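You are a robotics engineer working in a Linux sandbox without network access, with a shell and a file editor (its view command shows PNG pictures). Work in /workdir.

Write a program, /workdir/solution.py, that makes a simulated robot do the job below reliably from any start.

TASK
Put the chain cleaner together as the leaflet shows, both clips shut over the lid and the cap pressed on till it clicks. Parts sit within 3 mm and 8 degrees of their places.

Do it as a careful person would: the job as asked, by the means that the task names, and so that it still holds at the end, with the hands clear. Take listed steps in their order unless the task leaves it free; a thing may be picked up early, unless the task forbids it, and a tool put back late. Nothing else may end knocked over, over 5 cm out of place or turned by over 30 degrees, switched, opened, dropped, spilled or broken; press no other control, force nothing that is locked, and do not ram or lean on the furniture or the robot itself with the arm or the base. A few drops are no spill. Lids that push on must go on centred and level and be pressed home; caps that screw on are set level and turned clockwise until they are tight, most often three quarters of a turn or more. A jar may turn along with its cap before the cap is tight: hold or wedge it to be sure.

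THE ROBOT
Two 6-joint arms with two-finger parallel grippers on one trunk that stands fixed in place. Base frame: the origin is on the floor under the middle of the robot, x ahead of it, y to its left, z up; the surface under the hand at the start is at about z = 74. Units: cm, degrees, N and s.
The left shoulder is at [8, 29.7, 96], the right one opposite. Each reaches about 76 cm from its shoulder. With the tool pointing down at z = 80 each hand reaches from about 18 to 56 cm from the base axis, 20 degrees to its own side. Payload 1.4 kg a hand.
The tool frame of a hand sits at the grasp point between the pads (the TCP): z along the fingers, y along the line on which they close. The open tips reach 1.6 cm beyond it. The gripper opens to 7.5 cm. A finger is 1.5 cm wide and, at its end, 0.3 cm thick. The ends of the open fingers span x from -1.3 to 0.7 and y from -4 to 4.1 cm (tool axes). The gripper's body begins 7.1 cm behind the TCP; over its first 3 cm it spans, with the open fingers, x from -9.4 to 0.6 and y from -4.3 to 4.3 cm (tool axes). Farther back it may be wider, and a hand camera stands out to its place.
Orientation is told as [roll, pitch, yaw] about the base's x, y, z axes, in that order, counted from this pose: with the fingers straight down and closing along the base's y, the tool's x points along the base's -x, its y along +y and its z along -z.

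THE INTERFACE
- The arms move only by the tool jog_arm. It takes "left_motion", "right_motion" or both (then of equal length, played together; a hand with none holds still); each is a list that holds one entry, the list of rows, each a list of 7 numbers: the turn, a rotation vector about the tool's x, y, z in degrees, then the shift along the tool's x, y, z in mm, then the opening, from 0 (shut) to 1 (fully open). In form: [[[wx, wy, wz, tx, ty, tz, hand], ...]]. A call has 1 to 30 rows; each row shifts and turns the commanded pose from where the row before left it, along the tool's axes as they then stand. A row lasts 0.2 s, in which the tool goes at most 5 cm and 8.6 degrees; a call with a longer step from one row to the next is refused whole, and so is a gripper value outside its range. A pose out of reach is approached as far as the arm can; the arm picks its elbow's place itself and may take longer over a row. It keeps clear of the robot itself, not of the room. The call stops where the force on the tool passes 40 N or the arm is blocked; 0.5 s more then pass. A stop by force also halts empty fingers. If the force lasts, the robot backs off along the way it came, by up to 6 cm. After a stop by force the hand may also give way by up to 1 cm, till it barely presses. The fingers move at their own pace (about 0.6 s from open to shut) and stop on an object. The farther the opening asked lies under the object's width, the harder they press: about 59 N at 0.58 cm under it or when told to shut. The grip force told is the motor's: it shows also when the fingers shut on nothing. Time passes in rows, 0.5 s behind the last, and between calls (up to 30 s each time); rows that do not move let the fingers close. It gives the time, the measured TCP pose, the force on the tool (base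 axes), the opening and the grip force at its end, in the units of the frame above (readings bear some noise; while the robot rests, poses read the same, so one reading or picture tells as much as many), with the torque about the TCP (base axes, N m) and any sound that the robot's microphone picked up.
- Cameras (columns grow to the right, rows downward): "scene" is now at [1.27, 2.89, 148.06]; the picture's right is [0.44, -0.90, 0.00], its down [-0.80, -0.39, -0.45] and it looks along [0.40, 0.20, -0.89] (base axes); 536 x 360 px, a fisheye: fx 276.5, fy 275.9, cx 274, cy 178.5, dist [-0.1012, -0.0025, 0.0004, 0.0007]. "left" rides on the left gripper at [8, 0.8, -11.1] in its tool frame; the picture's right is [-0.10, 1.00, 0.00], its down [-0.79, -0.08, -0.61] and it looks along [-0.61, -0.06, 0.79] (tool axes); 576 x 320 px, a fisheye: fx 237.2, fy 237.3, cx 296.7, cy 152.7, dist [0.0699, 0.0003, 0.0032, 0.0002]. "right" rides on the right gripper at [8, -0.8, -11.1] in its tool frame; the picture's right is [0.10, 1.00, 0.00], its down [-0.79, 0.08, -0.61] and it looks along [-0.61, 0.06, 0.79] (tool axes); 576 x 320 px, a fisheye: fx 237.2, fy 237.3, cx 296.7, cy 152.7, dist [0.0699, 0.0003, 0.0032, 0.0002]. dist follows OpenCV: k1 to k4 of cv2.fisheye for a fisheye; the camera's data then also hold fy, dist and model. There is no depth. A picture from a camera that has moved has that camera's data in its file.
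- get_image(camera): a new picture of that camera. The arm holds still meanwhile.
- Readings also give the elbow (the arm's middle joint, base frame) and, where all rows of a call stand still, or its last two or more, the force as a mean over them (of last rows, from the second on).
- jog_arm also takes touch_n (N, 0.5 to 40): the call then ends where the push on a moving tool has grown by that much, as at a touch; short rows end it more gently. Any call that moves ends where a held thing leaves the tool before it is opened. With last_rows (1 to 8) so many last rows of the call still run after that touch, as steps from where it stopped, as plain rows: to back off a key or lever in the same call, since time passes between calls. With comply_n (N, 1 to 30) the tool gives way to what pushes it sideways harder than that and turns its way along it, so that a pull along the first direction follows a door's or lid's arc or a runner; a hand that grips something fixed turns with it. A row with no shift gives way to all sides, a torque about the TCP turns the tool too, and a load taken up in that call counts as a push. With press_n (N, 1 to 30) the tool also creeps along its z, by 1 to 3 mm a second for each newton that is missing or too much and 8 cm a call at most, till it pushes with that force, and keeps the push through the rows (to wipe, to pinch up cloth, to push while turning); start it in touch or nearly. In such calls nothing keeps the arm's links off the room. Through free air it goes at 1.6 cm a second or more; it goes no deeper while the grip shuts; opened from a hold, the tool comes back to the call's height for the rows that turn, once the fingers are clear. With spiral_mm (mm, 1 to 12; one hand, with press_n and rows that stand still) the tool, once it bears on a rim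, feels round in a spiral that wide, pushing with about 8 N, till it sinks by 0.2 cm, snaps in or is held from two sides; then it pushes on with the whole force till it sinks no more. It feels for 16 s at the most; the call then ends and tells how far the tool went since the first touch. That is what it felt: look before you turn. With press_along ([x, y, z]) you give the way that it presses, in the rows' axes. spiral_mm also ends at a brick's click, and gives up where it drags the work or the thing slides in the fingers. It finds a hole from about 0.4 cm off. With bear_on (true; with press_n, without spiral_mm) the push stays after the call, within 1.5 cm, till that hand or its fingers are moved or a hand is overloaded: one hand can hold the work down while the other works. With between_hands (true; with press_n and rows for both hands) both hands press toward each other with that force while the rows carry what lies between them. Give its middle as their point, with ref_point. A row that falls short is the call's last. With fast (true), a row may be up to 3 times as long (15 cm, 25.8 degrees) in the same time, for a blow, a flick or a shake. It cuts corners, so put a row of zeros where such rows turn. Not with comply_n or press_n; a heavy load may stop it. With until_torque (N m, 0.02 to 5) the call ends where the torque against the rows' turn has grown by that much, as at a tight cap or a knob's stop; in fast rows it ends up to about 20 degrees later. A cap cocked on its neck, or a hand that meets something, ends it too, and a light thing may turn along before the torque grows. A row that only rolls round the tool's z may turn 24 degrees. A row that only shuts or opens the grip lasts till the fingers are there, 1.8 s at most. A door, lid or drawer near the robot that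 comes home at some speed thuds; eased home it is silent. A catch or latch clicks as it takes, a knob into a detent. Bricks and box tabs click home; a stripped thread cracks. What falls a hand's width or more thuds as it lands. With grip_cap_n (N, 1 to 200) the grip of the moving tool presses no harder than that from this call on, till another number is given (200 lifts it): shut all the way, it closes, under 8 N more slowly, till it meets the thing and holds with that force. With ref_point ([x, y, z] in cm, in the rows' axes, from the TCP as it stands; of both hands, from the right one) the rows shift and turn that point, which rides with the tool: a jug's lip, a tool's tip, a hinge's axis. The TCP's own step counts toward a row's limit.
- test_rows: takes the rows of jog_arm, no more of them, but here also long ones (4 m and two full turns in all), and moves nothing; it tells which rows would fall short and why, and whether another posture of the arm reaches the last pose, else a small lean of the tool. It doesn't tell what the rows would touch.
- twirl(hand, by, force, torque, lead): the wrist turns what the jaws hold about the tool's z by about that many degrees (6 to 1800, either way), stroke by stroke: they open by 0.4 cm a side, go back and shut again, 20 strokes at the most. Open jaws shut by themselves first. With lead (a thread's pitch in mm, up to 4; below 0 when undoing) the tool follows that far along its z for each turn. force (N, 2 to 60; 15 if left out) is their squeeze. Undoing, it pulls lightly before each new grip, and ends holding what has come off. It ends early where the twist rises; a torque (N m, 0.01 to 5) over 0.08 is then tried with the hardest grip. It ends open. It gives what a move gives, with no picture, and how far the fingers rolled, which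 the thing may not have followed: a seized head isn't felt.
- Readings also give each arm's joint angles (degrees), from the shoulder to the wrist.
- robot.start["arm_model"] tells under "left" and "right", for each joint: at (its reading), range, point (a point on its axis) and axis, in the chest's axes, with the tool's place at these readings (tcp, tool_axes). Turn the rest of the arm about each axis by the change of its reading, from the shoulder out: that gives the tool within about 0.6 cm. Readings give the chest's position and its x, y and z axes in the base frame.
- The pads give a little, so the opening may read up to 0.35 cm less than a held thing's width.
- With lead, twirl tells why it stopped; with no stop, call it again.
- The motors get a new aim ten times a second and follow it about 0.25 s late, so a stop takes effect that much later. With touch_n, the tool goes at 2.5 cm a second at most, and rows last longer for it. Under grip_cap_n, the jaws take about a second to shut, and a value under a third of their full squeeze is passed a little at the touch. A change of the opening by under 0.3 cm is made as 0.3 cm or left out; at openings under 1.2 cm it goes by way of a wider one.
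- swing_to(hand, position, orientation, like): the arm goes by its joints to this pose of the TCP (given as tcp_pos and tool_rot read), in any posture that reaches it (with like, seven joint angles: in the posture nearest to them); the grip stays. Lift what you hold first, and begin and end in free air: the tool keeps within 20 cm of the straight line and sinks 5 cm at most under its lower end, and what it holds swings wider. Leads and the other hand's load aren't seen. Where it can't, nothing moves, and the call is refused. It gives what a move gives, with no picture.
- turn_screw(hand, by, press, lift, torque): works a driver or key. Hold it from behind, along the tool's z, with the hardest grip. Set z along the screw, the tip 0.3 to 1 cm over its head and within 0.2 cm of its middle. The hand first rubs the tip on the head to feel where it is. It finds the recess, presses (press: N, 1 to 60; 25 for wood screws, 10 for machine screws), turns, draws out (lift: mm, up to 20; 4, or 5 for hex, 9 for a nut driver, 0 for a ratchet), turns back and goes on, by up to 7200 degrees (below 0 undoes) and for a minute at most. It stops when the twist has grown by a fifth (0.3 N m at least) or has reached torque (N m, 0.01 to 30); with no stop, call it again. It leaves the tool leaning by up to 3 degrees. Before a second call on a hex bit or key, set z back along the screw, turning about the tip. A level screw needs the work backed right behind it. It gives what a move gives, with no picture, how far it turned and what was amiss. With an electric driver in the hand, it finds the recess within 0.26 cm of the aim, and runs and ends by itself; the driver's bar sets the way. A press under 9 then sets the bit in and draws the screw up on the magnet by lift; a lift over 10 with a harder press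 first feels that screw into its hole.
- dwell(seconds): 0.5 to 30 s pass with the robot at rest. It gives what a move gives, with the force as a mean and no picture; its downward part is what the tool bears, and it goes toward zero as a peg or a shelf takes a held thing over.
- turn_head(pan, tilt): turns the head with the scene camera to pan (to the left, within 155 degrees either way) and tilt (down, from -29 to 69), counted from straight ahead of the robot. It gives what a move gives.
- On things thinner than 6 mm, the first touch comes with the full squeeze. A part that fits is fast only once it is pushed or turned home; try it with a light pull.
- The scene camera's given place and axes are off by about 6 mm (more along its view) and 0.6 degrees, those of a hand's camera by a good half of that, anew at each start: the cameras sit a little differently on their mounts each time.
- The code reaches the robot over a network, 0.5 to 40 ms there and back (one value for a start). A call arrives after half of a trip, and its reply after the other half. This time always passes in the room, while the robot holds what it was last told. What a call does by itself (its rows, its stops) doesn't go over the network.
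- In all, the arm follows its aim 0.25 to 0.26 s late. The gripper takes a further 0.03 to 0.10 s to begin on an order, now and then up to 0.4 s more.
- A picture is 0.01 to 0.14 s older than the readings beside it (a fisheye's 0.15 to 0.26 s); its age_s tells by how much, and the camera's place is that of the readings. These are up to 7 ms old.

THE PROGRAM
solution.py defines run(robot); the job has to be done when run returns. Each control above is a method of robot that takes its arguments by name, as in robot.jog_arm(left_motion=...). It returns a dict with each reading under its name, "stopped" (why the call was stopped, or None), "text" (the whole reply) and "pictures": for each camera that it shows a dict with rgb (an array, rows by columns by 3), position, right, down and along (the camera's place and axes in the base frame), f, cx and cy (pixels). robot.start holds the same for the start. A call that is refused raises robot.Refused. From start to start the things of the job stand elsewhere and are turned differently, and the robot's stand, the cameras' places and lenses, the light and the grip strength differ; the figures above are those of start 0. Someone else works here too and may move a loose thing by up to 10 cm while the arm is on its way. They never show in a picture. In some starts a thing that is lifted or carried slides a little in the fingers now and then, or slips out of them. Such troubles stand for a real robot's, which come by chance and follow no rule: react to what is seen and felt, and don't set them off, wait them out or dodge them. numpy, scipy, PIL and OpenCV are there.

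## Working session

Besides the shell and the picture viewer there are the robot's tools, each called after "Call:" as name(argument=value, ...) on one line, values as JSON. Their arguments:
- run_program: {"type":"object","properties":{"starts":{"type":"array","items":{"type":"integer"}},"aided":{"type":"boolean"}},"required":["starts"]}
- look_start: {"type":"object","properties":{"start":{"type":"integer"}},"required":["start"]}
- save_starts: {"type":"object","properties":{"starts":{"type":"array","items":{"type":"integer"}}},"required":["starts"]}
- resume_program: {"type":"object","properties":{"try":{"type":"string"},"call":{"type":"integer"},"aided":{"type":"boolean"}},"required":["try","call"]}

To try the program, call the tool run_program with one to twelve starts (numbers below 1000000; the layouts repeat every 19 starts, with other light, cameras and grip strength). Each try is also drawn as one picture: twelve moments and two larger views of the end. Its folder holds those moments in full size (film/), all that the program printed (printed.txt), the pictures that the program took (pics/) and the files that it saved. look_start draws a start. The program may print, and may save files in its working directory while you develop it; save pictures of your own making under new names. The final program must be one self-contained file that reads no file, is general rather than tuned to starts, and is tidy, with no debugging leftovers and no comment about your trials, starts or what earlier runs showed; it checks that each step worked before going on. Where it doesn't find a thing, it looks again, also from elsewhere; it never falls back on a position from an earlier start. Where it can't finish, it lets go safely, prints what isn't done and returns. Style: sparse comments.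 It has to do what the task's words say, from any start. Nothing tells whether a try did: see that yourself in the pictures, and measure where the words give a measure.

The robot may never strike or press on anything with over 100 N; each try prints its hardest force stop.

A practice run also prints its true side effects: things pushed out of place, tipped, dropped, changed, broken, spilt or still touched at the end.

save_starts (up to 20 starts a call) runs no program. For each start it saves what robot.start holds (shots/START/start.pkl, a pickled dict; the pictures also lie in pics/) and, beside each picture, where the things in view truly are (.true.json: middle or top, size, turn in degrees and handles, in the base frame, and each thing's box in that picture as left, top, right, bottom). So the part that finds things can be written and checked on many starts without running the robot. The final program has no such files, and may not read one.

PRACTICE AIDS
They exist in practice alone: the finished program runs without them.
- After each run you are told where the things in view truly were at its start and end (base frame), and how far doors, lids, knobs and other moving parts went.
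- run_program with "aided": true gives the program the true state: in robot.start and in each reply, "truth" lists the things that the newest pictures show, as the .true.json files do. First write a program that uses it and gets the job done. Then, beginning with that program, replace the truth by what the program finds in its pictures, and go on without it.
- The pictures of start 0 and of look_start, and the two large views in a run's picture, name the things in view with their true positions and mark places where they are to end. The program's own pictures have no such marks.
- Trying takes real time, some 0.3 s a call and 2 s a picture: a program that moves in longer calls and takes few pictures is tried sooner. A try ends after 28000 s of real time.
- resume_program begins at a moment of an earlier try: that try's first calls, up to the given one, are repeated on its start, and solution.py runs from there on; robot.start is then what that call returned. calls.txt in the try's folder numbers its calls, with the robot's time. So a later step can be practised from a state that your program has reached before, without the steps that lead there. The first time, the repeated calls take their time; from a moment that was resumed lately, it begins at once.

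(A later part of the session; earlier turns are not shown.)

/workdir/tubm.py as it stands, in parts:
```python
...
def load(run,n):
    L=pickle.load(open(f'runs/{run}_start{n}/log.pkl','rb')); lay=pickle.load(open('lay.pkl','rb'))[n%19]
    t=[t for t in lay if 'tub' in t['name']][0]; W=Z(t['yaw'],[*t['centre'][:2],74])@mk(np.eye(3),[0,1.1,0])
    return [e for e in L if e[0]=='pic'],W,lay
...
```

```bash
cd /workdir && cat geo.py tubm.py
```

```text
from lib1 import *
from scipy.spatial import ConvexHull
from scipy.optimize import least_squares
np.set_printoptions(precision=3,suppress=True,linewidth=170)
def app(T,p): return p@T[:3,:3].T+T[:3,3]
def tw(v): return mk(rv(v[3:]),v[:3])
def Z(yaw,p=(0,0,0)): return mk(rv([0,0,np.radians(yaw)]),p)
class Pic:
    def __init__(s,d):
        s.rgb=d['rgb']; s.f=np.array([d['f'],d['fy']]); s.c=np.array([d['cx'],d['cy']]); s.k=np.array(d['dist'])
        s.T=mk(Rot.from_matrix(np.array([d['right'],d['down'],d['along']]).T).as_matrix(),d['position'])
        s.img=cv2.GaussianBlur(s.rgb.astype(np.float32),(0,0),0.6)
    def proj(s,p):
        r=np.hypot(p[...,0],p[...,1])+1e-9; t=np.arctan2(r,p[...,2]); u=t*t; k=s.k
        return p[...,:2]*(t*(1+u*(k[0]+u*(k[1]+u*(k[2]+u*k[3]))))/r)[...,None]*s.f+s.c
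    def ray(s,uv):
        m=(np.asarray(uv,float)-s.c)/s.f; d=np.linalg.norm(m,axis=-1)+1e-9; t=d.copy(); k=s.k
        for i in range(12):
            u=t*t; t=d/(1+u*(k[0]+u*(k[1]+u*(k[2]+u*k[3]))))
        return np.concatenate([m*(np.sin(t)/d)[...,None],np.cos(t)[...,None]],-1)
def samp(img,uv):
    uv=uv.astype(np.float32)
    return cv2.remap(img,uv[...,0],uv[...,1],cv2.INTER_LINEAR,borderMode=cv2.BORDER_REPLICATE)
def box(x0,x1,y0,y1,z0,z1): return np.array([[x,y,z] for x in (x0,x1) for y in (y0,y1) for z in (z0,z1)],float)
def lathe(prof,at=(0,0,0),axis=2,n=24):
    a=(np.arange(n)+.5)*2*np.pi/n
    p=np.concatenate([np.c_[r*1.003*np.cos(a),r*1.003*np.sin(a),np.full(n,h)] for r,h in prof])
    return np.roll(p,axis+1,1)+at
class Solid:
    def __init__(s,pieces,step=0.15):
        pl=[];st=[];E=[];s.pieces=pieces;s.V=np.concatenate(pieces)
        for off,v in zip(np.cumsum([0]+[len(v) for v in pieces]),pieces):
            h=ConvexHull(v); eq=h.equations
            same=np.abs(eq[:,None]-eq[None]).max(2)<1e-5; first=same.argmax(1)
            st.append(sum(map(len,pl))); pl.append(eq[np.unique(first)])
            for i,nb in enumerate(h.neighbors):
                for k,j in enumerate(nb):
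                    if i<j and first[i]!=first[j]:
                        a,b=v[np.delete(h.simplices[i],k)]; l=np.linalg.norm(b-a); n=max(1,round(l/step))
                        t=(np.arange(n)[:,None]+.5)/n
                        E.append(np.c_[a+t*(b-a),np.tile(np.r_[(b-a)/l,eq[i,:3],eq[j,:3],l/n,off+np.delete(h.simplices[i],k)],(n,1)),t])
        s.pl=np.concatenate(pl); s.st=np.array(st); E=np.concatenate(E)
        s.ia,s.ib,s.tt=E[:,13].astype(int),E[:,14].astype(int),E[:,15:16]
        s.p,s.t,s.n1,s.n2,s.len=E[:,:3],E[:,3:6],E[:,6:9],E[:,9:12],E[:,12]
    def depth(s,c,d):
        den=d@s.pl[:,:3].T; den[np.abs(den)<1e-12]=1e-12; t=-(s.pl[:,:3]@c+s.pl[:,3])/den
        a=np.maximum.reduceat(np.where(den<0,t,0),s.st,1); b=np.minimum.reduceat(np.where(den>0,t,1e9),s.st,1)
        return np.where(a<b,a,np.inf).min(1)
    def outline(s,c,gap=0.1):
        v=s.p-c; k=(v*s.n1).sum(1)*(v*s.n2).sum(1)<0
        p=s.p[k]; o=np.cross(v[k],s.t[k]); o/=np.linalg.norm(o,axis=1)[:,None]+1e-12
        o*=np.sign((o*(s.n1+s.n2)[k]).sum(1))[:,None]
        ok=np.isinf(s.depth(c,p+0.004*o-c))
        s.last=np.flatnonzero(k)[ok]; p,o=p[ok],o[ok]; ok=np.isinf(s.depth(c,p+gap*o-c)); s.last=s.last[ok]
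        return p[ok],o[ok]
    def creases(s,c):
        v=s.p-c; a=(v*s.n1).sum(1);b=(v*s.n2).sum(1)
        k=((a<0)|(b<0))&(((s.n1*s.n2).sum(1)<0.9)|(a*b<0))
        p=s.p[k]; q=p+0.004*(s.n1+s.n2)[k]
        e=np.cross(s.t[k],s.n1[k]); e*=np.sign((e*s.n2[k]).sum(1))[:,None]
        e2=np.cross(s.t[k],s.n2[k]); e2*=np.sign((e2*s.n1[k]).sum(1))[:,None]
        def ins(q): return (np.maximum.reduceat(q@s.pl[:,:3].T+s.pl[:,3],s.st,1)<0).any(1)
        ok=(s.depth(c,q-c)>1)&~ins(p+.01*e-.003*s.n1[k])&~ins(p+.01*e2-.003*s.n2[k])
        s.last=np.flatnonzero(k)[ok]
        return p[ok]
def sig(x): return 1/(1+np.exp(-np.clip(x,-30,30)))
def blue(c): return sig((np.log((c[...,2]+8)/(c[...,0]+8))-0.15)/0.1)
def edges(pic,T,sol,cls,K,mask=None):
    """T: solid->camera"""
    p,o=sol.outline(inv(T)[:3,3])
    uv=pic.proj(app(T,p)); n=pic.proj(app(T,p+0.01*o))-uv; n/=np.linalg.norm(n,axis=1)[:,None]
    ok=(uv>3).all(1)&(uv[:,0]<572)&(uv[:,1]<316)&(np.linalg.norm(uv-pic.c,axis=1)<262)
    if mask is not None: ok&=samp(mask,uv[:,None])[:,0]<0.5
    p,uv,n=p[ok],uv[ok],n[ok]; sol.last=sol.last[ok]
    if len(p)==0: return p,uv,n,np.zeros(0)
    s=np.arange(-K-3,K+3.1,0.5); pr=samp(pic.img,uv[:,None]+s[None,:,None]*n[:,None])
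    c=cls(pr); w=c[:,:-8]*(1-c[:,8:]); lam=getattr(cls,'lam',0)
    g0=np.linalg.norm(pr[:,:-8]-pr[:,8:],axis=2); s=s[4:-4]; i=np.arange(len(p))
    j=(w*g0/(g0+15)*np.exp(-0.5*(s/K)**2)).argmax(1)
    ci=pr[i,j.clip(0,None)]; co=pr[i,j+8]
    v=co-ci if not lam else co-lam*ci*((ci*co).sum(1)/((ci*ci).sum(1)+1))[:,None]
    f=(pr*(v/(np.linalg.norm(v,axis=1)[:,None]+1e-6))[:,None]).sum(2); g=(f[:,4:]-f[:,:-4])[:,2:-2]
    near=np.abs(np.arange(len(s))-j[:,None])<=3
    k=np.where(near,g,-1e3).argmax(1).clip(1,len(s)-2)
    a,b,c=g[i,k-1],g[i,k],g[i,k+1]; d=s[k]+0.25*np.clip((a-c)/(a-2*b+c-1e-6),-1,1)
    sc=w[i,j]*(b>=np.maximum(a,c))*b.clip(0)**2/(b*b+50)
    return p,uv+d[:,None]*n,n,sc*(sc>0.1)
blue.lam=1
def fit6(pic,T,sol,cls,Ks=(14,10,6,4,2.5,2,2),mask=None):
    for K in Ks:
        p,uv,n,w=edges(pic,T,sol,cls,K,mask)
        for it in range(4):
            f=lambda x:((pic.proj(app(T@tw(x),p))-uv)*n).sum(1)
            r=f(np.zeros(6)); J=np.array([(f(e*1e-4)-r)/1e-4 for e in np.eye(6)]).T
            W=w/(1+(r/(0.2*K))**2)
            T=T@tw(-np.linalg.solve(J.T@(J*W[:,None])+1e-2*np.eye(6),J.T@(W*r)))
    return T,(p,uv,n,w,r)
def overlay(pic,items,sc=5,pad=12,rot=True,pts=None,gam=0.7):
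    im=cv2.resize((255*(pic.rgb[...,::-1]/255.)**gam).astype(np.uint8),None,fx=sc,fy=sc,interpolation=cv2.INTER_CUBIC); A=[]
    for T,sol,col in items:
        uv=pic.proj(app(T,sol.creases(inv(T)[:3,3]))); A.append(uv)
        for u in (uv+.5)*sc-.5: cv2.circle(im,(int(round(u[0])),int(round(u[1]))),1 if sc>4 else 0,col,-1)
    if pts is not None:
        for u in (pts+.5)*sc-.5: cv2.circle(im,(int(round(u[0])),int(round(u[1]))),1,(0,0,255),-1)
    A=np.concatenate(A); a=np.maximum(A.min(0)-pad,0).astype(int)*sc; b=(A.max(0)+pad).astype(int)*sc
    im=im[a[1]:b[1],a[0]:b[0]]
    return cv2.rotate(im,cv2.ROTATE_180) if rot and im.size else im
def sheet(ims,path,W=1600):
    ims=[i for i in ims if i.size]; rows=[[]]
    for i in ims:
        if rows[-1] and sum(j.shape[1] for j in rows[-1])+i.shape[1]>W: rows.append([])
        rows[-1].append(i[:,:W])
    out=[]
    for r in rows:
        H=max(i.shape[0] for i in r); x=np.hstack([cv2.copyMakeBorder(i,0,H-i.shape[0],0,0,0) for i in r])
        out.append(cv2.copyMakeBorder(x,0,0,0,W-x.shape[1],0))
    cv2.imwrite(path,np.vstack(out))

def inner(pic,T,sol,K,mask=None):
    c=inv(T)[:3,3]; sol.outline(c,0.004); sil=sol.last
    sol.creases(c); idx=np.setdiff1d(sol.last,sil); p=sol.p[idx]
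    uv=pic.proj(app(T,p)); t=pic.proj(app(T,p+0.01*sol.t[idx]))-uv; t/=np.linalg.norm(t,axis=1)[:,None]+1e-9; n=t[:,::-1]*[1,-1]
    ok=(uv>3).all(1)&(uv[:,0]<572)&(uv[:,1]<316)&(np.linalg.norm(uv-pic.c,axis=1)<262)
    if mask is not None and len(uv): ok&=samp(mask,uv[:,None])[:,0]<0.5
    p,uv,n,idx=p[ok],uv[ok],n[ok],idx[ok]; sol.last=idx
    if len(p)==0: return p,uv,n,np.zeros(0)
    s=np.arange(-K-1,K+1.1,0.5); pr=samp(pic.img,uv[:,None]+s[None,:,None]*n[:,None])
    g=np.linalg.norm(pr[:,2:]-pr[:,:-2],axis=2); s=s[1:-1]
    pk=np.zeros_like(g); pk[:,1:-1]=(g[:,1:-1]>=g[:,2:])&(g[:,1:-1]>g[:,:-2])
    sc=pk*g*g/(g*g+100)*np.exp(-0.5*(s/K)**2); j=sc.argmax(1).clip(1,len(s)-2); i=np.arange(len(p))
    a,b,c=g[i,j-1],g[i,j],g[i,j+1]; d=s[j]+0.25*np.clip((a-c)/(a-2*b+c-1e-6),-1,1)
    return p,uv+d[:,None]*n,n,sc[i,j]*(sc[i,j]>0.15)
def bundle(views,build,d,free,cls,Ks,mask,win=0.3,prior=None,sig_pose=None,step=0.15):
    """views: list of [pic,T]; refines shape dict d and poses."""
    for K in Ks:
        sol=Solid(build(d),step); dV=np.array([(np.concatenate(build({**d,k:d[k]+1e-3}))-sol.V)/1e-3 for k in free])
        H=np.eye(len(free))*3.;G=np.zeros(len(free));keep=[];rs=[]
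        for v in views:
            pic,T=v[:2]; a=edges(pic,T,sol,cls,K,mask); idx=sol.last
            if win and K<=2.5:
                b=inner(pic,T,sol,min(K,1.5),mask); idx=np.r_[idx,sol.last]; a=[np.concatenate([x,y]) for x,y in zip(a,(b[0],b[1],b[2],b[3]*win))]
            p,uv,n,w=a
            f=lambda x,p:((pic.proj(app(T@tw(x),p))-uv)*n).sum(1)
            r=f(np.zeros(6),p); J=np.array([(f(e*1e-4,p)-r)/1e-4 for e in np.eye(6)]).T
            dp=dV[:,sol.ia[idx]]*(1-sol.tt[idx])+dV[:,sol.ib[idx]]*sol.tt[idx]
            B=np.array([(f(np.zeros(6),p+1e-4*x)-r)/1e-4 for x in dp]).T
            W=w/(1+(r/(0.25*K))**2); A=np.linalg.inv(J.T@(J*W[:,None])+np.diag([.3,.3,.3,100,100,100] if sig_pose is None else sig_pose)); C=J.T@(B*W[:,None]); g=J.T@(W*r)
            H+=B.T@(B*W[:,None])-C.T@A@C; G+=B.T@(W*r)-C.T@A@g; keep.append((A,C,g)); rs.append(r[w>0.3])
        x=-np.linalg.solve(H,G)
        for k,dx in zip(free,x): d[k]=round(float(d[k]+dx),4)
        for v,(A,C,g) in zip(views,keep): v[1]=v[1]@tw(-A@(g+C@x))
    print('med',np.median(np.abs(np.concatenate(rs))),{k:f'{d[k]:.3f}~{s:.3f}' for k,s in zip(free,0.5*np.sqrt(np.diag(np.linalg.inv(H))))})
    return d
from geo import *
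D0=dict(w=2.1,h=4.8,t=0.2,n0=-4.8,n1=-1.2,n2=2.4,nw=0.4,nd=0.5,ew=0.7,ed=0.8,dx=4.9,dt=0.1,dh=3.6,cx=5.4,cy=-3.25,cr=1.15,ch=1.4,sx=-4.0,sw=1.15,sd=0.8,s0=1.0,s1=3.0,si=0.85,sn=0.5,sl=0.2)
def tubp(d):
    g=type('o',(),d); P=[box(-7.5,7.5,-g.w,g.w,0,0.3),box(g.dx-g.dt,g.dx+g.dt,-g.w+.1,g.w-.1,0,g.dh)]
    for y0,y1 in ((-g.w,-g.w+g.t),(g.w-g.t,g.w)):
        P.append(box(-7.5,7.5,y0,y1,0,g.h-g.nd))
        xs=[-7.5,g.n0-g.nw,g.n0+g.nw,g.n1-g.nw,g.n1+g.nw,g.n2-g.nw,g.n2+g.nw,7.5]
        P+=[box(xs[i],xs[i+1],y0,y1,g.h-g.nd,g.h) for i in (0,2,4,6)]
    for x0,x1 in ((-7.5,-7.5+g.t),(7.5-g.t,7.5)):
        P+=[box(x0,x1,-g.w,g.w,0,g.h-g.ed),box(x0,x1,-g.w,-g.ew,g.h-g.ed,g.h),box(x0,x1,g.ew,g.w,g.h-g.ed,g.h)]
    P.append(lathe([(g.cr,0),(g.cr,g.ch)],(g.cx,g.cy,0)))
    for s in (-1,1):
        P.append(box(g.sx+s*g.si,g.sx+s*g.sw,-g.w-g.sd,-g.w,g.s0,g.s1))
        P.append(box(g.sx+s*g.sn,g.sx+s*g.si,-g.w-g.sd,-g.w-g.sd+g.sl,g.s0,g.s1))
    P.append(box(g.sx-g.sw,g.sx+g.sw,-g.w-g.sd,-g.w,g.s0-.2,g.s0))
    return P
def load(run,n):
    L=pickle.load(open(f'runs/{run}_start{n}/log.pkl','rb')); lay=pickle.load(open('lay.pkl','rb'))[n%19]
    t=[t for t in lay if 'tub' in t['name']][0]; W=Z(t['yaw'],[*t['centre'][:2],74])@mk(np.eye(3),[0,1.1,0])
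    return [e for e in L if e[0]=='pic'],W,lay
def fingermask():
    m=np.zeros((320,576),np.float32)
    for poly in ([(135,60),(135,100),(160,145),(222,202),(233,200),(228,90),(200,60)],[(333,60),(336,192),(350,192),(400,135),(428,92),(400,60)],[(135,0),(135,98),(430,98),(430,0)]):
        cv2.fillPoly(m,[np.array(poly)],1)
    return m[::-1,::-1].copy()
D1=dict(D0,w=2.2,h=4.8,t=0.3,n0=-5.0,n1=-1.1,n2=2.8,nw=0.38,nd=1.05,ew=0.72,ed=1.05,dx=4.85,dt=0.15,dh=3.6,cx=5.5,cy=-3.3,cr=1.12,ch=1.4,sx=-4.2,sw=1.25,sd=0.76,s0=0.2,s1=2.5,si=0.95,sn=0.5,sl=0.28)
def frames(k,q):
    T=np.eye(4);A=[];B=[]
    for a,p,d in zip(k.ax,k.pt,np.radians(q-k.at)):
        A.append(T[:3,:3]@a);B.append(T[:3,:3]@p+T[:3,3]);R=rv(a*d);T=T@mk(R,p-R@p)
    return np.array(A),np.array(B),T@k.T0
def gtorque(k,q):
    A,B,T=frames(k,q)
    C=[(1,1.3,(B[1]+B[2])/2),(2,1.0,(B[2]+B[3])/2),(3,0.45,(B[3]+B[4])/2),(4,0.4,B[5]),(5,0.8,app(T,np.array([-3.5,0,-11.])))]
    return np.array([sum(m*0.0981*np.cross(c-B[j],[0,0,-1])@A[j] for l,m,c in C if l>=j) for j in range(6)])
def getq(k,rep,h):
    q=np.array(rep[h+'_joint angles'])[J6]; F,J=k.fk(q,True); T=pose(rep,h)
    e=np.r_[(T[:3,3]-F[:3,3])/0.006,lg(T[:3,:3]@F[:3,:3].T)/np.radians(.03)]
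    Jw=J*np.radians(1)/np.r_[[0.006]*3,[np.radians(.03)]*3][:,None]
    return q+np.linalg.solve(Jw.T@Jw+np.eye(6)/0.03**2,Jw.T@e)
```

View /workdir/start0/pics/000_scene.png

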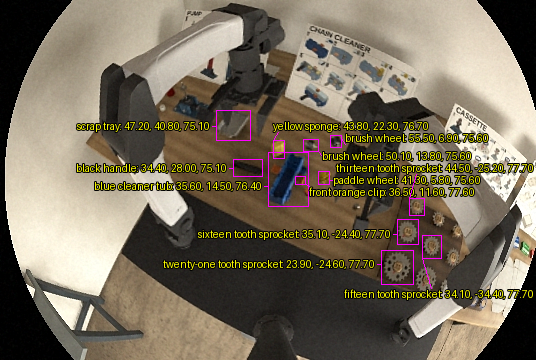

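```bash
cd /workdir && cat solution.py; cat mont.py crop.py; ls runs/005_start0/pics runs/005_start16/pics runs/004_start0/pics runs/003_start0/pics; python3 -c "
import pickle
lay=pickle.load(open('lay.pkl','rb'))
for n in (0,16):
  for t in lay[n]: 
    if any(k in t['name'] for k in ('tub','clip','wheel','sponge','magnet','lid','cap','handle')): print(t)
"
```

```text
import numpy as np, cv2, pickle, json
from scipy.spatial.transform import Rotation as Rot
R0=np.diag([-1.,1,-1])
def rpy2R(r): return Rot.from_euler('xyz',r,degrees=True).as_matrix()@R0
def R2rpy(R): return Rot.from_matrix(R@R0).as_euler('xyz',degrees=True)
def mk(R,p):
    T=np.eye(4);T[:3,:3]=R;T[:3,3]=p;return T
def inv(T): return mk(T[:3,:3].T,-T[:3,:3].T@T[:3,3])
def rv(v): return cv2.Rodrigues(np.asarray(v,float))[0]
def lg(R): return Rot.from_matrix(R).as_rotvec()
def P(p,rpy): return mk(rpy2R(rpy),p)
def pose(rep,h): return P(rep[h+'_tcp_pos'],rep[h+'_tool_rot'])
J6=[0,1,3,4,5,6]
class Kin:
    def __init__(s,start,h):
        m=start['arm_model'][h]
        s.at=np.array(m['at'])[J6]; s.rng=np.array(m['range'])[J6]
        s.pt=np.array(m['point'])[J6]+start['chest position']; s.ax=np.array(m['axis'])[J6]
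        s.ax/=np.linalg.norm(s.ax,axis=1)[:,None]
        s.T0=mk(Rot.from_matrix(np.array(m['tool_axes']).T).as_matrix(),np.array(m['tcp'])+start['chest position'])
    def fk(s,q,jac=False):
        T=np.eye(4);A=[];B=[]
        for a,p,d in zip(s.ax,s.pt,np.radians(q-s.at)):
            A.append(T[:3,:3]@a);B.append(T[:3,:3]@p+T[:3,3])
            R=rv(a*d);T=T@mk(R,p-R@p)
        T=T@s.T0
        if not jac: return T
        A=np.array(A);B=np.array(B)
        return T,np.vstack([np.cross(A,T[:3,3]-B).T,A.T])
    def ik(s,T,q):
        q=np.array(q,float)
        for i in range(40):
            F,J=s.fk(q,True)
            e=np.r_[T[:3,3]-F[:3,3],20*lg(T[:3,:3]@F[:3,:3].T)]
            if np.linalg.norm(e)<1e-4: break
            J[3:]*=20
            d=np.degrees(np.linalg.solve(J.T@J+0.05*np.eye(6),J.T@e))
            q=np.clip(q+d*min(1,25/np.abs(d).max()),s.rng[:,0],s.rng[:,1])
        return q,np.linalg.norm(e)
def rows_between(A,B,g,step=3.0,ang=7.0):
    r=lg(A[:3,:3].T@B[:3,:3]); d=B[:3,3]-A[:3,3]
    n=int(max(1,np.ceil(np.linalg.norm(d)/step),np.ceil(np.degrees(np.linalg.norm(r))/ang)))
    rows=[];Rc=A[:3,:3].copy()
    for i in range(n):
        rows.append([*np.degrees(r/n),*(Rc.T@d/n*10),g]); Rc=Rc@rv(r/n)
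    return [[float(x) for x in r] for r in rows]
class Bot:
    def __init__(s,robot):
        s.r=robot; s.rep=robot.start; s.log=[]
        s.kin={h:Kin(robot.start,h) for h in ('left','right')}
        s.cmd={h:pose(s.rep,h) for h in ('left','right')}
        s.g={'left':1,'right':1}
    def q(s,h): return np.array(s.rep[h+'_joint angles'])[J6]
    def go(s,h,T,g=None,hold=0,step=3.0,ang=7.0,**kw):
        if g is not None: s.g[h]=g
        rows=rows_between(s.cmd[h],T,s.g[h],step,ang)+[[0,0,0,0,0,0,s.g[h]]]*hold
        for i in range(0,len(rows),30):
            s.rep=s.r.jog_arm(**{h+'_motion':[rows[i:i+30]]},**kw)
        s.cmd[h]=T.copy()
        bad=[l for l in s.rep['text'].split('\n') if 'reach' in l]
        if bad or s.rep['stopped']:
            print('!!',bad,s.rep['stopped']); s.cmd[h]=pose(s.rep,h)
        s.log.append(('go',h,T.copy(),{k:v for k,v in s.rep.items() if k!='pictures'}))
    def pic(s,c):
        r=s.r.get_image(camera=c)
        s.log.append(('pic',c,r['pictures'][c],{k:v for k,v in s.rep.items() if k!='pictures'},r.get('truth')))
        return r['pictures'][c]
    def save(s): pickle.dump(s.log,open('log.pkl','wb'))
def run(robot):
    b=Bot(robot)
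    for h in ('left','right'):
        k=b.kin[h]
        b.go(h,k.fk(np.array([-45,-5,100,85,90,0.])),hold=1)
    for pan,tilt in ((10,58),(35,55),(-15,55),(10,40)):
        b.rep=robot.turn_head(pan=pan,tilt=tilt)
        robot.dwell(seconds=0.5)
        b.pic('scene')
    h='left';k=b.kin[h]
    q0=np.array([20,33,95,52,90,20.])
    b.go(h,k.fk(np.array([20,-5,100,85,90,0.])))
    b.go(h,k.fk(q0),hold=1)
    sg=np.array([0.5,1,-1,1,1,1.])
    seq=np.r_[np.arange(0,3,0.2),np.arange(3,-3,-0.2),np.arange(-3,1.5,0.3),1.5+0.05*np.arange(20)]
    for s in seq:
        b.go(h,k.fk(q0+sg*s))
    for i in range(4):
        b.go(h,k.fk(q0+sg*s),hold=5)
    b.save()
import cv2,sys,numpy as np
# usage: mont.py out scale cols rot files...
out,sc,cols,rot=sys.argv[1],float(sys.argv[2]),int(sys.argv[3]),int(sys.argv[4])
ims=[]
for f in sys.argv[5:]:
    im=cv2.imread(f)
    if rot: im=cv2.rotate(im,cv2.ROTATE_180)
    im=cv2.resize(im,None,fx=sc,fy=sc,interpolation=cv2.INTER_CUBIC)
    cv2.putText(im,f.split('/')[-1][:-4],(3,14),0,0.5,(0,255,0),1)
    ims.append(im)
H=max(i.shape[0] for i in ims);W=max(i.shape[1] for i in ims)
ims=[cv2.copyMakeBorder(i,0,H-i.shape[0],0,W-i.shape[1],0) for i in ims]
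while len(ims)%cols: ims.append(ims[0]*0)
cv2.imwrite(out,np.vstack([np.hstack(ims[i:i+cols]) for i in range(0,len(ims),cols)]))
import cv2,sys,numpy as np
# crop.py out scale cols  file:cx:cy:w:h ...   (coords in the 180-rotated picture)
out,sc,cols=sys.argv[1],float(sys.argv[2]),int(sys.argv[3])
ims=[]
for a in sys.argv[4:]:
    f,cx,cy,w,h=a.split(':');cx,cy,w,h=map(int,(cx,cy,w,h))
    im=cv2.rotate(cv2.imread(f),cv2.ROTATE_180)
    im=cv2.getRectSubPix(im,(w,h),(cx-.5,cy-.5))
    im=(255*(im/255.)**0.65).astype(np.uint8)
    ims.append(cv2.resize(im,None,fx=sc,fy=sc,interpolation=cv2.INTER_LANCZOS4))
H=max(i.shape[0] for i in ims);W=max(i.shape[1] for i in ims)
ims=[cv2.copyMakeBorder(i,0,H-i.shape[0],0,W-i.shape[1],0) for i in ims]
while len(ims)%cols: ims.append(ims[0]*0)
cv2.imwrite(out,np.vstack([np.hstack(ims[i:i+cols]) for i in range(0,len(ims),cols)]))
runs/003_start0/pics:
000_left.json
000_left.png
000_right.json
000_right.png
000_scene.json
000_scene.png
003_left.json
003_left.png
006_left.json
006_left.png
009_left.json
009_left.png
013_left.json
013_left.png

runs/004_start0/pics:
000_left.json
000_left.png
000_right.json
000_right.png
000_scene.json
000_scene.png
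005_left.json
005_left.png
007_left.json
007_left.png
009_left.json
009_left.png
012_left.json
012_left.png
014_left.json
014_left.png
016_left.json
016_left.png
018_left.json
018_left.png
021_left.json
021_left.png
023_left.json
023_left.png
025_left.json
025_left.png
029_left.json
029_left.png
031_left.json
031_left.png
033_left.json
033_left.png
036_left.json
036_left.png
039_left.json
039_left.png
042_left.json
042_left.png
045_left.json
045_left.png

runs/005_start0/pics:
000_left.json
000_left.png
000_right.json
000_right.png
000_scene.json
000_scene.png
005_left.json
005_left.png
008_left.json
008_left.png
010_left.json
010_left.png
012_left.json
012_left.png
014_left.json
014_left.png
017_left.json
017_left.png
019_left.json
019_left.png
021_left.json
021_left.png
023_left.json
023_left.png
026_left.json
026_left.png
028_left.json
028_left.png
030_left.json
030_left.png
032_left.json
032_left.png
035_left.json
035_left.png
037_left.json
037_left.png
039_left.json
039_left.png
041_left.json
041_left.png
044_left.json
044_left.png
046_left.json
046_left.png
049_left.json
049_left.png
051_left.json
051_left.png
054_left.json
054_left.png
056_left.json
056_left.png
059_left.json
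059_left.png
061_left.json
061_left.png
064_left.json
064_left.png
066_left.json
066_left.png
069_left.json
069_left.png
072_left.json
072_left.png
075_left.json
075_left.png
077_left.json
077_left.png
080_left.json
080_left.png
082_left.json
082_left.png
085_left.json
085_left.png
087_left.json
087_left.png
090_left.json
090_left.png
092_left.json
092_left.png

runs/005_start16/pics:
000_left.json
000_left.png
000_right.json
000_right.png
000_scene.json
000_scene.png
005_left.json
005_left.png
008_left.json
008_left.png
010_left.json
010_left.png
012_left.json
012_left.png
014_left.json
014_left.png
017_left.json
017_left.png
019_left.json
019_left.png
021_left.json
021_left.png
024_left.json
024_left.png
026_left.json
026_left.png
028_left.json
028_left.png
030_left.json
030_left.png
033_left.json
033_left.png
035_left.json
035_left.png
037_left.json
037_left.png
040_left.json
040_left.png
042_left.json
042_left.png
045_left.json
045_left.png
048_left.json
048_left.png
050_left.json
050_left.png
053_left.json
053_left.png
055_left.json
055_left.png
058_left.json
058_left.png
060_left.json
060_left.png
063_left.json
063_left.png
065_left.json
065_left.png
068_left.json
068_left.png
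070_left.json
070_left.png
073_left.json
073_left.png
{'name': 'blue cleaner tub', 'centre': [35.6, 14.5, 76.4], 'size': [15.0, 6.6, 4.8], 'yaw': 1.0, 'tilt': 0, 'foot_top_z': [74.0, 78.8]}
{'name': 'round magnet', 'centre': [36.9, -6.6, 75.1], 'size': [1.6, 1.6, 2.2], 'yaw': 162.0, 'tilt': 0, 'foot_top_z': [74.0, 76.2]}
{'name': 'yellow sponge', 'centre': [43.8, 22.3, 76.7], 'size': [2.0, 3.6, 5.4], 'yaw': 58.0, 'tilt': 0, 'foot_top_z': [74.0, 79.4]}
{'name': 'brush wheel', 'centre': [55.5, 6.9, 75.6], 'size': [3.3, 4.4, 3.3], 'yaw': 132.0, 'tilt': 0, 'foot_top_z': [74.0, 77.3]}
{'name': 'paddle wheel', 'centre': [41.3, 5.8, 75.6], 'size': [3.3, 4.4, 3.3], 'yaw': -117.0, 'tilt': 0, 'foot_top_z': [74.0, 77.3]}
{'name': 'brush wheel', 'centre': [50.1, 13.8, 75.6], 'size': [3.3, 4.4, 3.3], 'yaw': -174.0, 'tilt': 0, 'foot_top_z': [74.0, 77.3]}
{'name': 'clear cleaner lid', 'centre': [47.4, -9.5, 75.8], 'size': [15.6, 5.0, 3.7], 'yaw': -118.0, 'tilt': 0, 'foot_top_z': [74.0, 77.7]}
{'name': 'black handle', 'centre': [34.4, 28.0, 75.1], 'size': [2.2, 8.9, 2.3], 'yaw': 6.0, 'tilt': 0, 'foot_top_z': [74.0, 76.3]}
{'name': 'orange filler cap', 'centre': [35.3, 8.2, 74.6], 'size': [2.1, 2.1, 1.3], 'yaw': -102.0, 'tilt': 0, 'foot_top_z': [74.0, 75.3]}
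{'name': 'blue cleaner tub', 'centre': [42.1, 6.2, 76.4], 'size': [15.0, 6.6, 4.8], 'yaw': -102.0, 'tilt': 0, 'foot_top_z': [74.0, 78.8]}
{'name': 'round magnet', 'centre': [32.7, 23.8, 75.1], 'size': [1.6, 1.6, 2.2], 'yaw': -80.0, 'tilt': 0, 'foot_top_z': [74.0, 76.2]}
{'name': 'yellow sponge', 'centre': [57.6, -8.2, 76.7], 'size': [2.0, 3.6, 5.4], 'yaw': 118.0, 'tilt': 0, 'foot_top_z': [74.0, 79.4]}
{'name': 'brush wheel', 'centre': [45.6, 24.0, 75.6], 'size': [3.3, 4.4, 3.3], 'yaw': -51.0, 'tilt': 0, 'foot_top_z': [74.0, 77.3]}
{'name': 'paddle wheel', 'centre': [57.8, 25.4, 75.6], 'size': [3.3, 4.4, 3.3], 'yaw': -37.0, 'tilt': 0, 'foot_top_z': [74.0, 77.3]}
{'name': 'brush wheel', 'centre': [55.8, 4.0, 75.6], 'size': [3.3, 4.4, 3.3], 'yaw': -48.0, 'tilt': 0, 'foot_top_z': [74.0, 77.3]}
{'name': 'clear cleaner lid', 'centre': [71.1, 8.8, 75.8], 'size': [15.6, 5.0, 3.7], 'yaw': 129.0, 'tilt': 0, 'foot_top_z': [74.0, 77.7]}
{'name': 'black handle', 'centre': [36.9, 32.6, 75.1], 'size': [2.2, 8.9, 2.3], 'yaw': 1.0, 'tilt': 0, 'foot_top_z': [74.0, 76.3]}
{'name': 'orange filler cap', 'centre': [50.4, 17.1, 74.6], 'size': [2.1, 2.1, 1.3], 'yaw': 80.0, 'tilt': 0, 'foot_top_z': [74.0, 75.3]}
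```

```bash
cd /workdir && python3 mont.py tmp/m.png 0.55 5 1 $(ls runs/005_start0/pics/*_left.png | tail -n +2)
```

```text
(no output)
```

View /workdir/tmp/m.png

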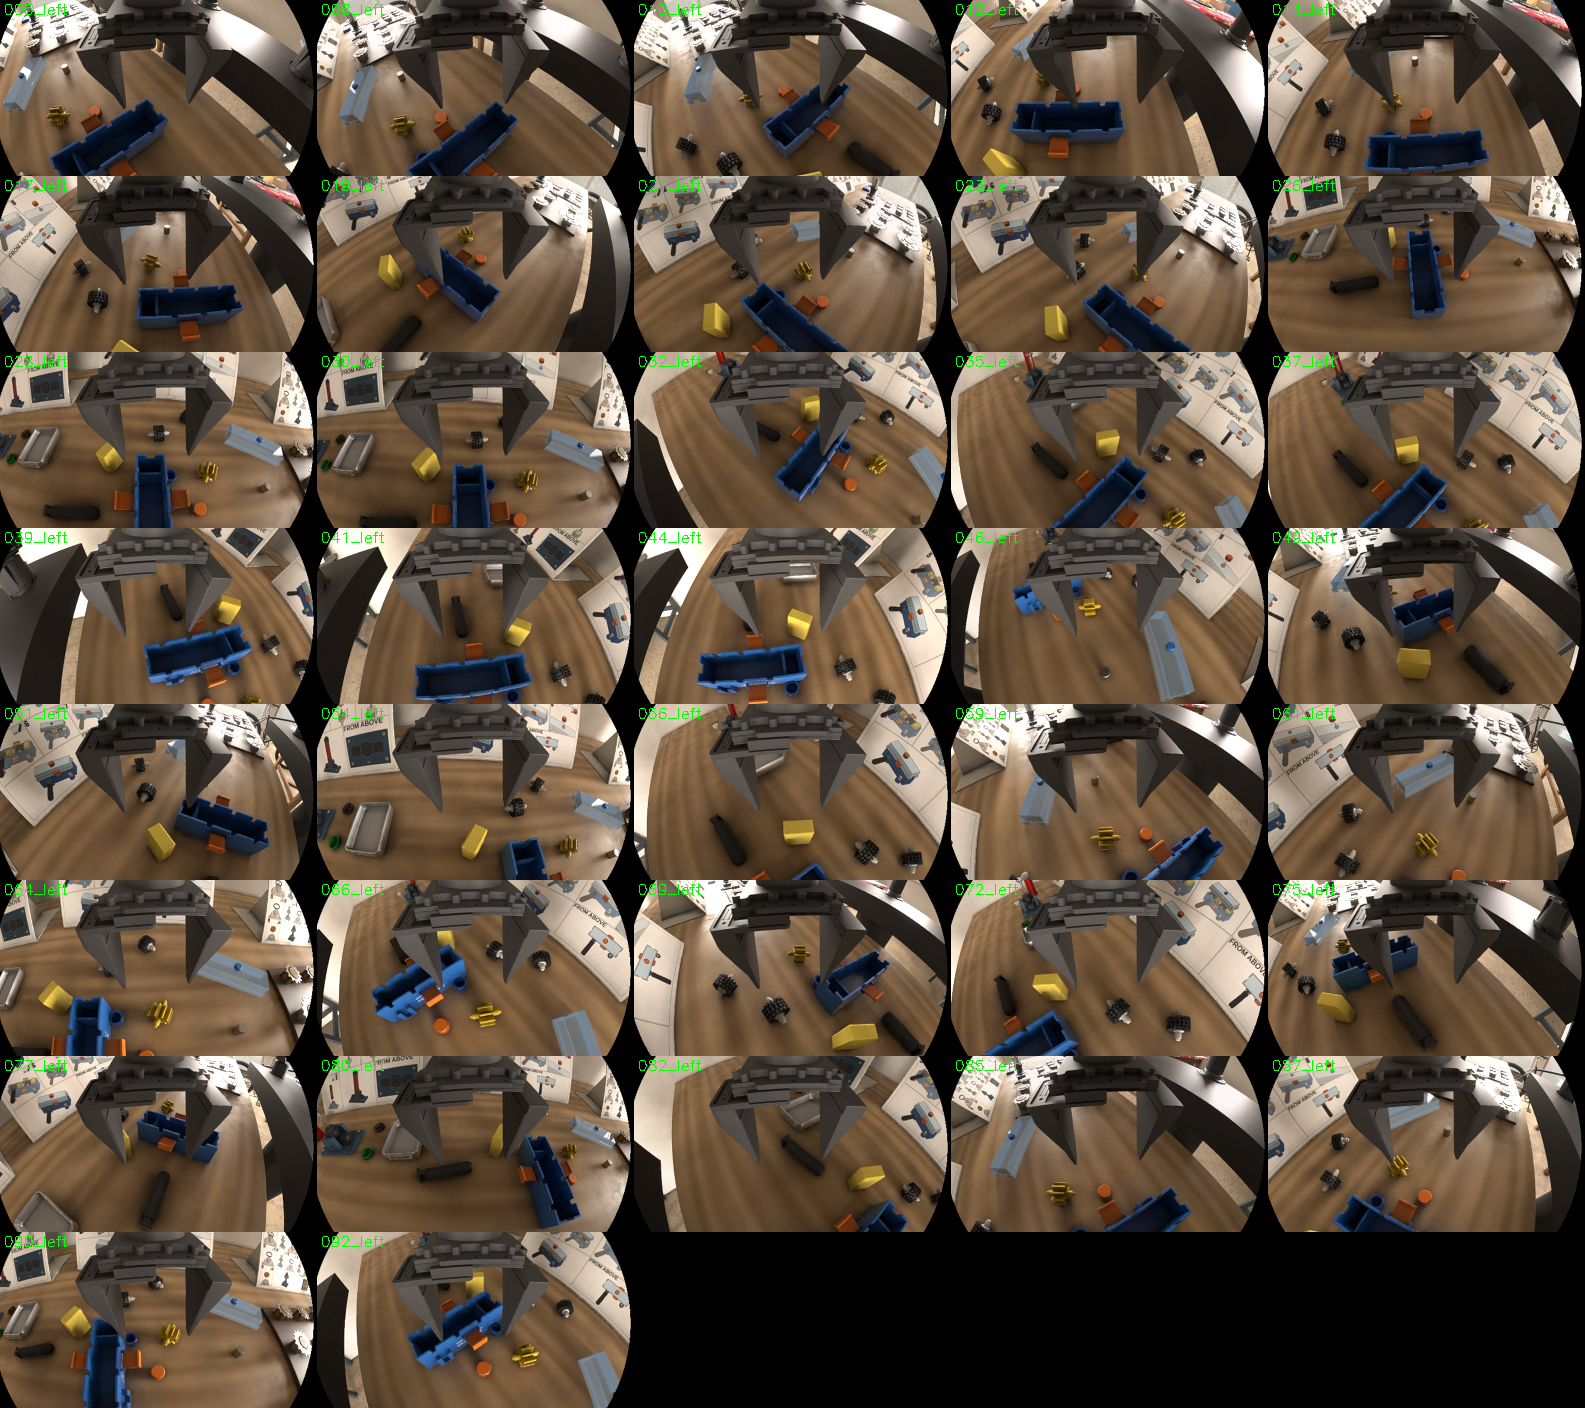

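```bash
cd /workdir && R=runs/005_start0/pics; python3 crop.py tmp/m.png 5 4 $R/059_left.png:282:245:80:70 $R/066_left.png:307:246:80:70 $R/064_left.png:291:242:80:70 $R/072_left.png:305:243:80:70 $R/069_left.png:258:238:80:70 $R/064_left.png:270:117:80:70 $R/092_left.png:305:248:80:70 $R/046_left.png:280:262:80:70 $R/077_left.png:287:265:80:110  $R/080_left.png:230:210:120:70 $R/075_left.png:265:262:100:110 $R/082_left.png:308:182:100:100 
```

```text
(no output)
```

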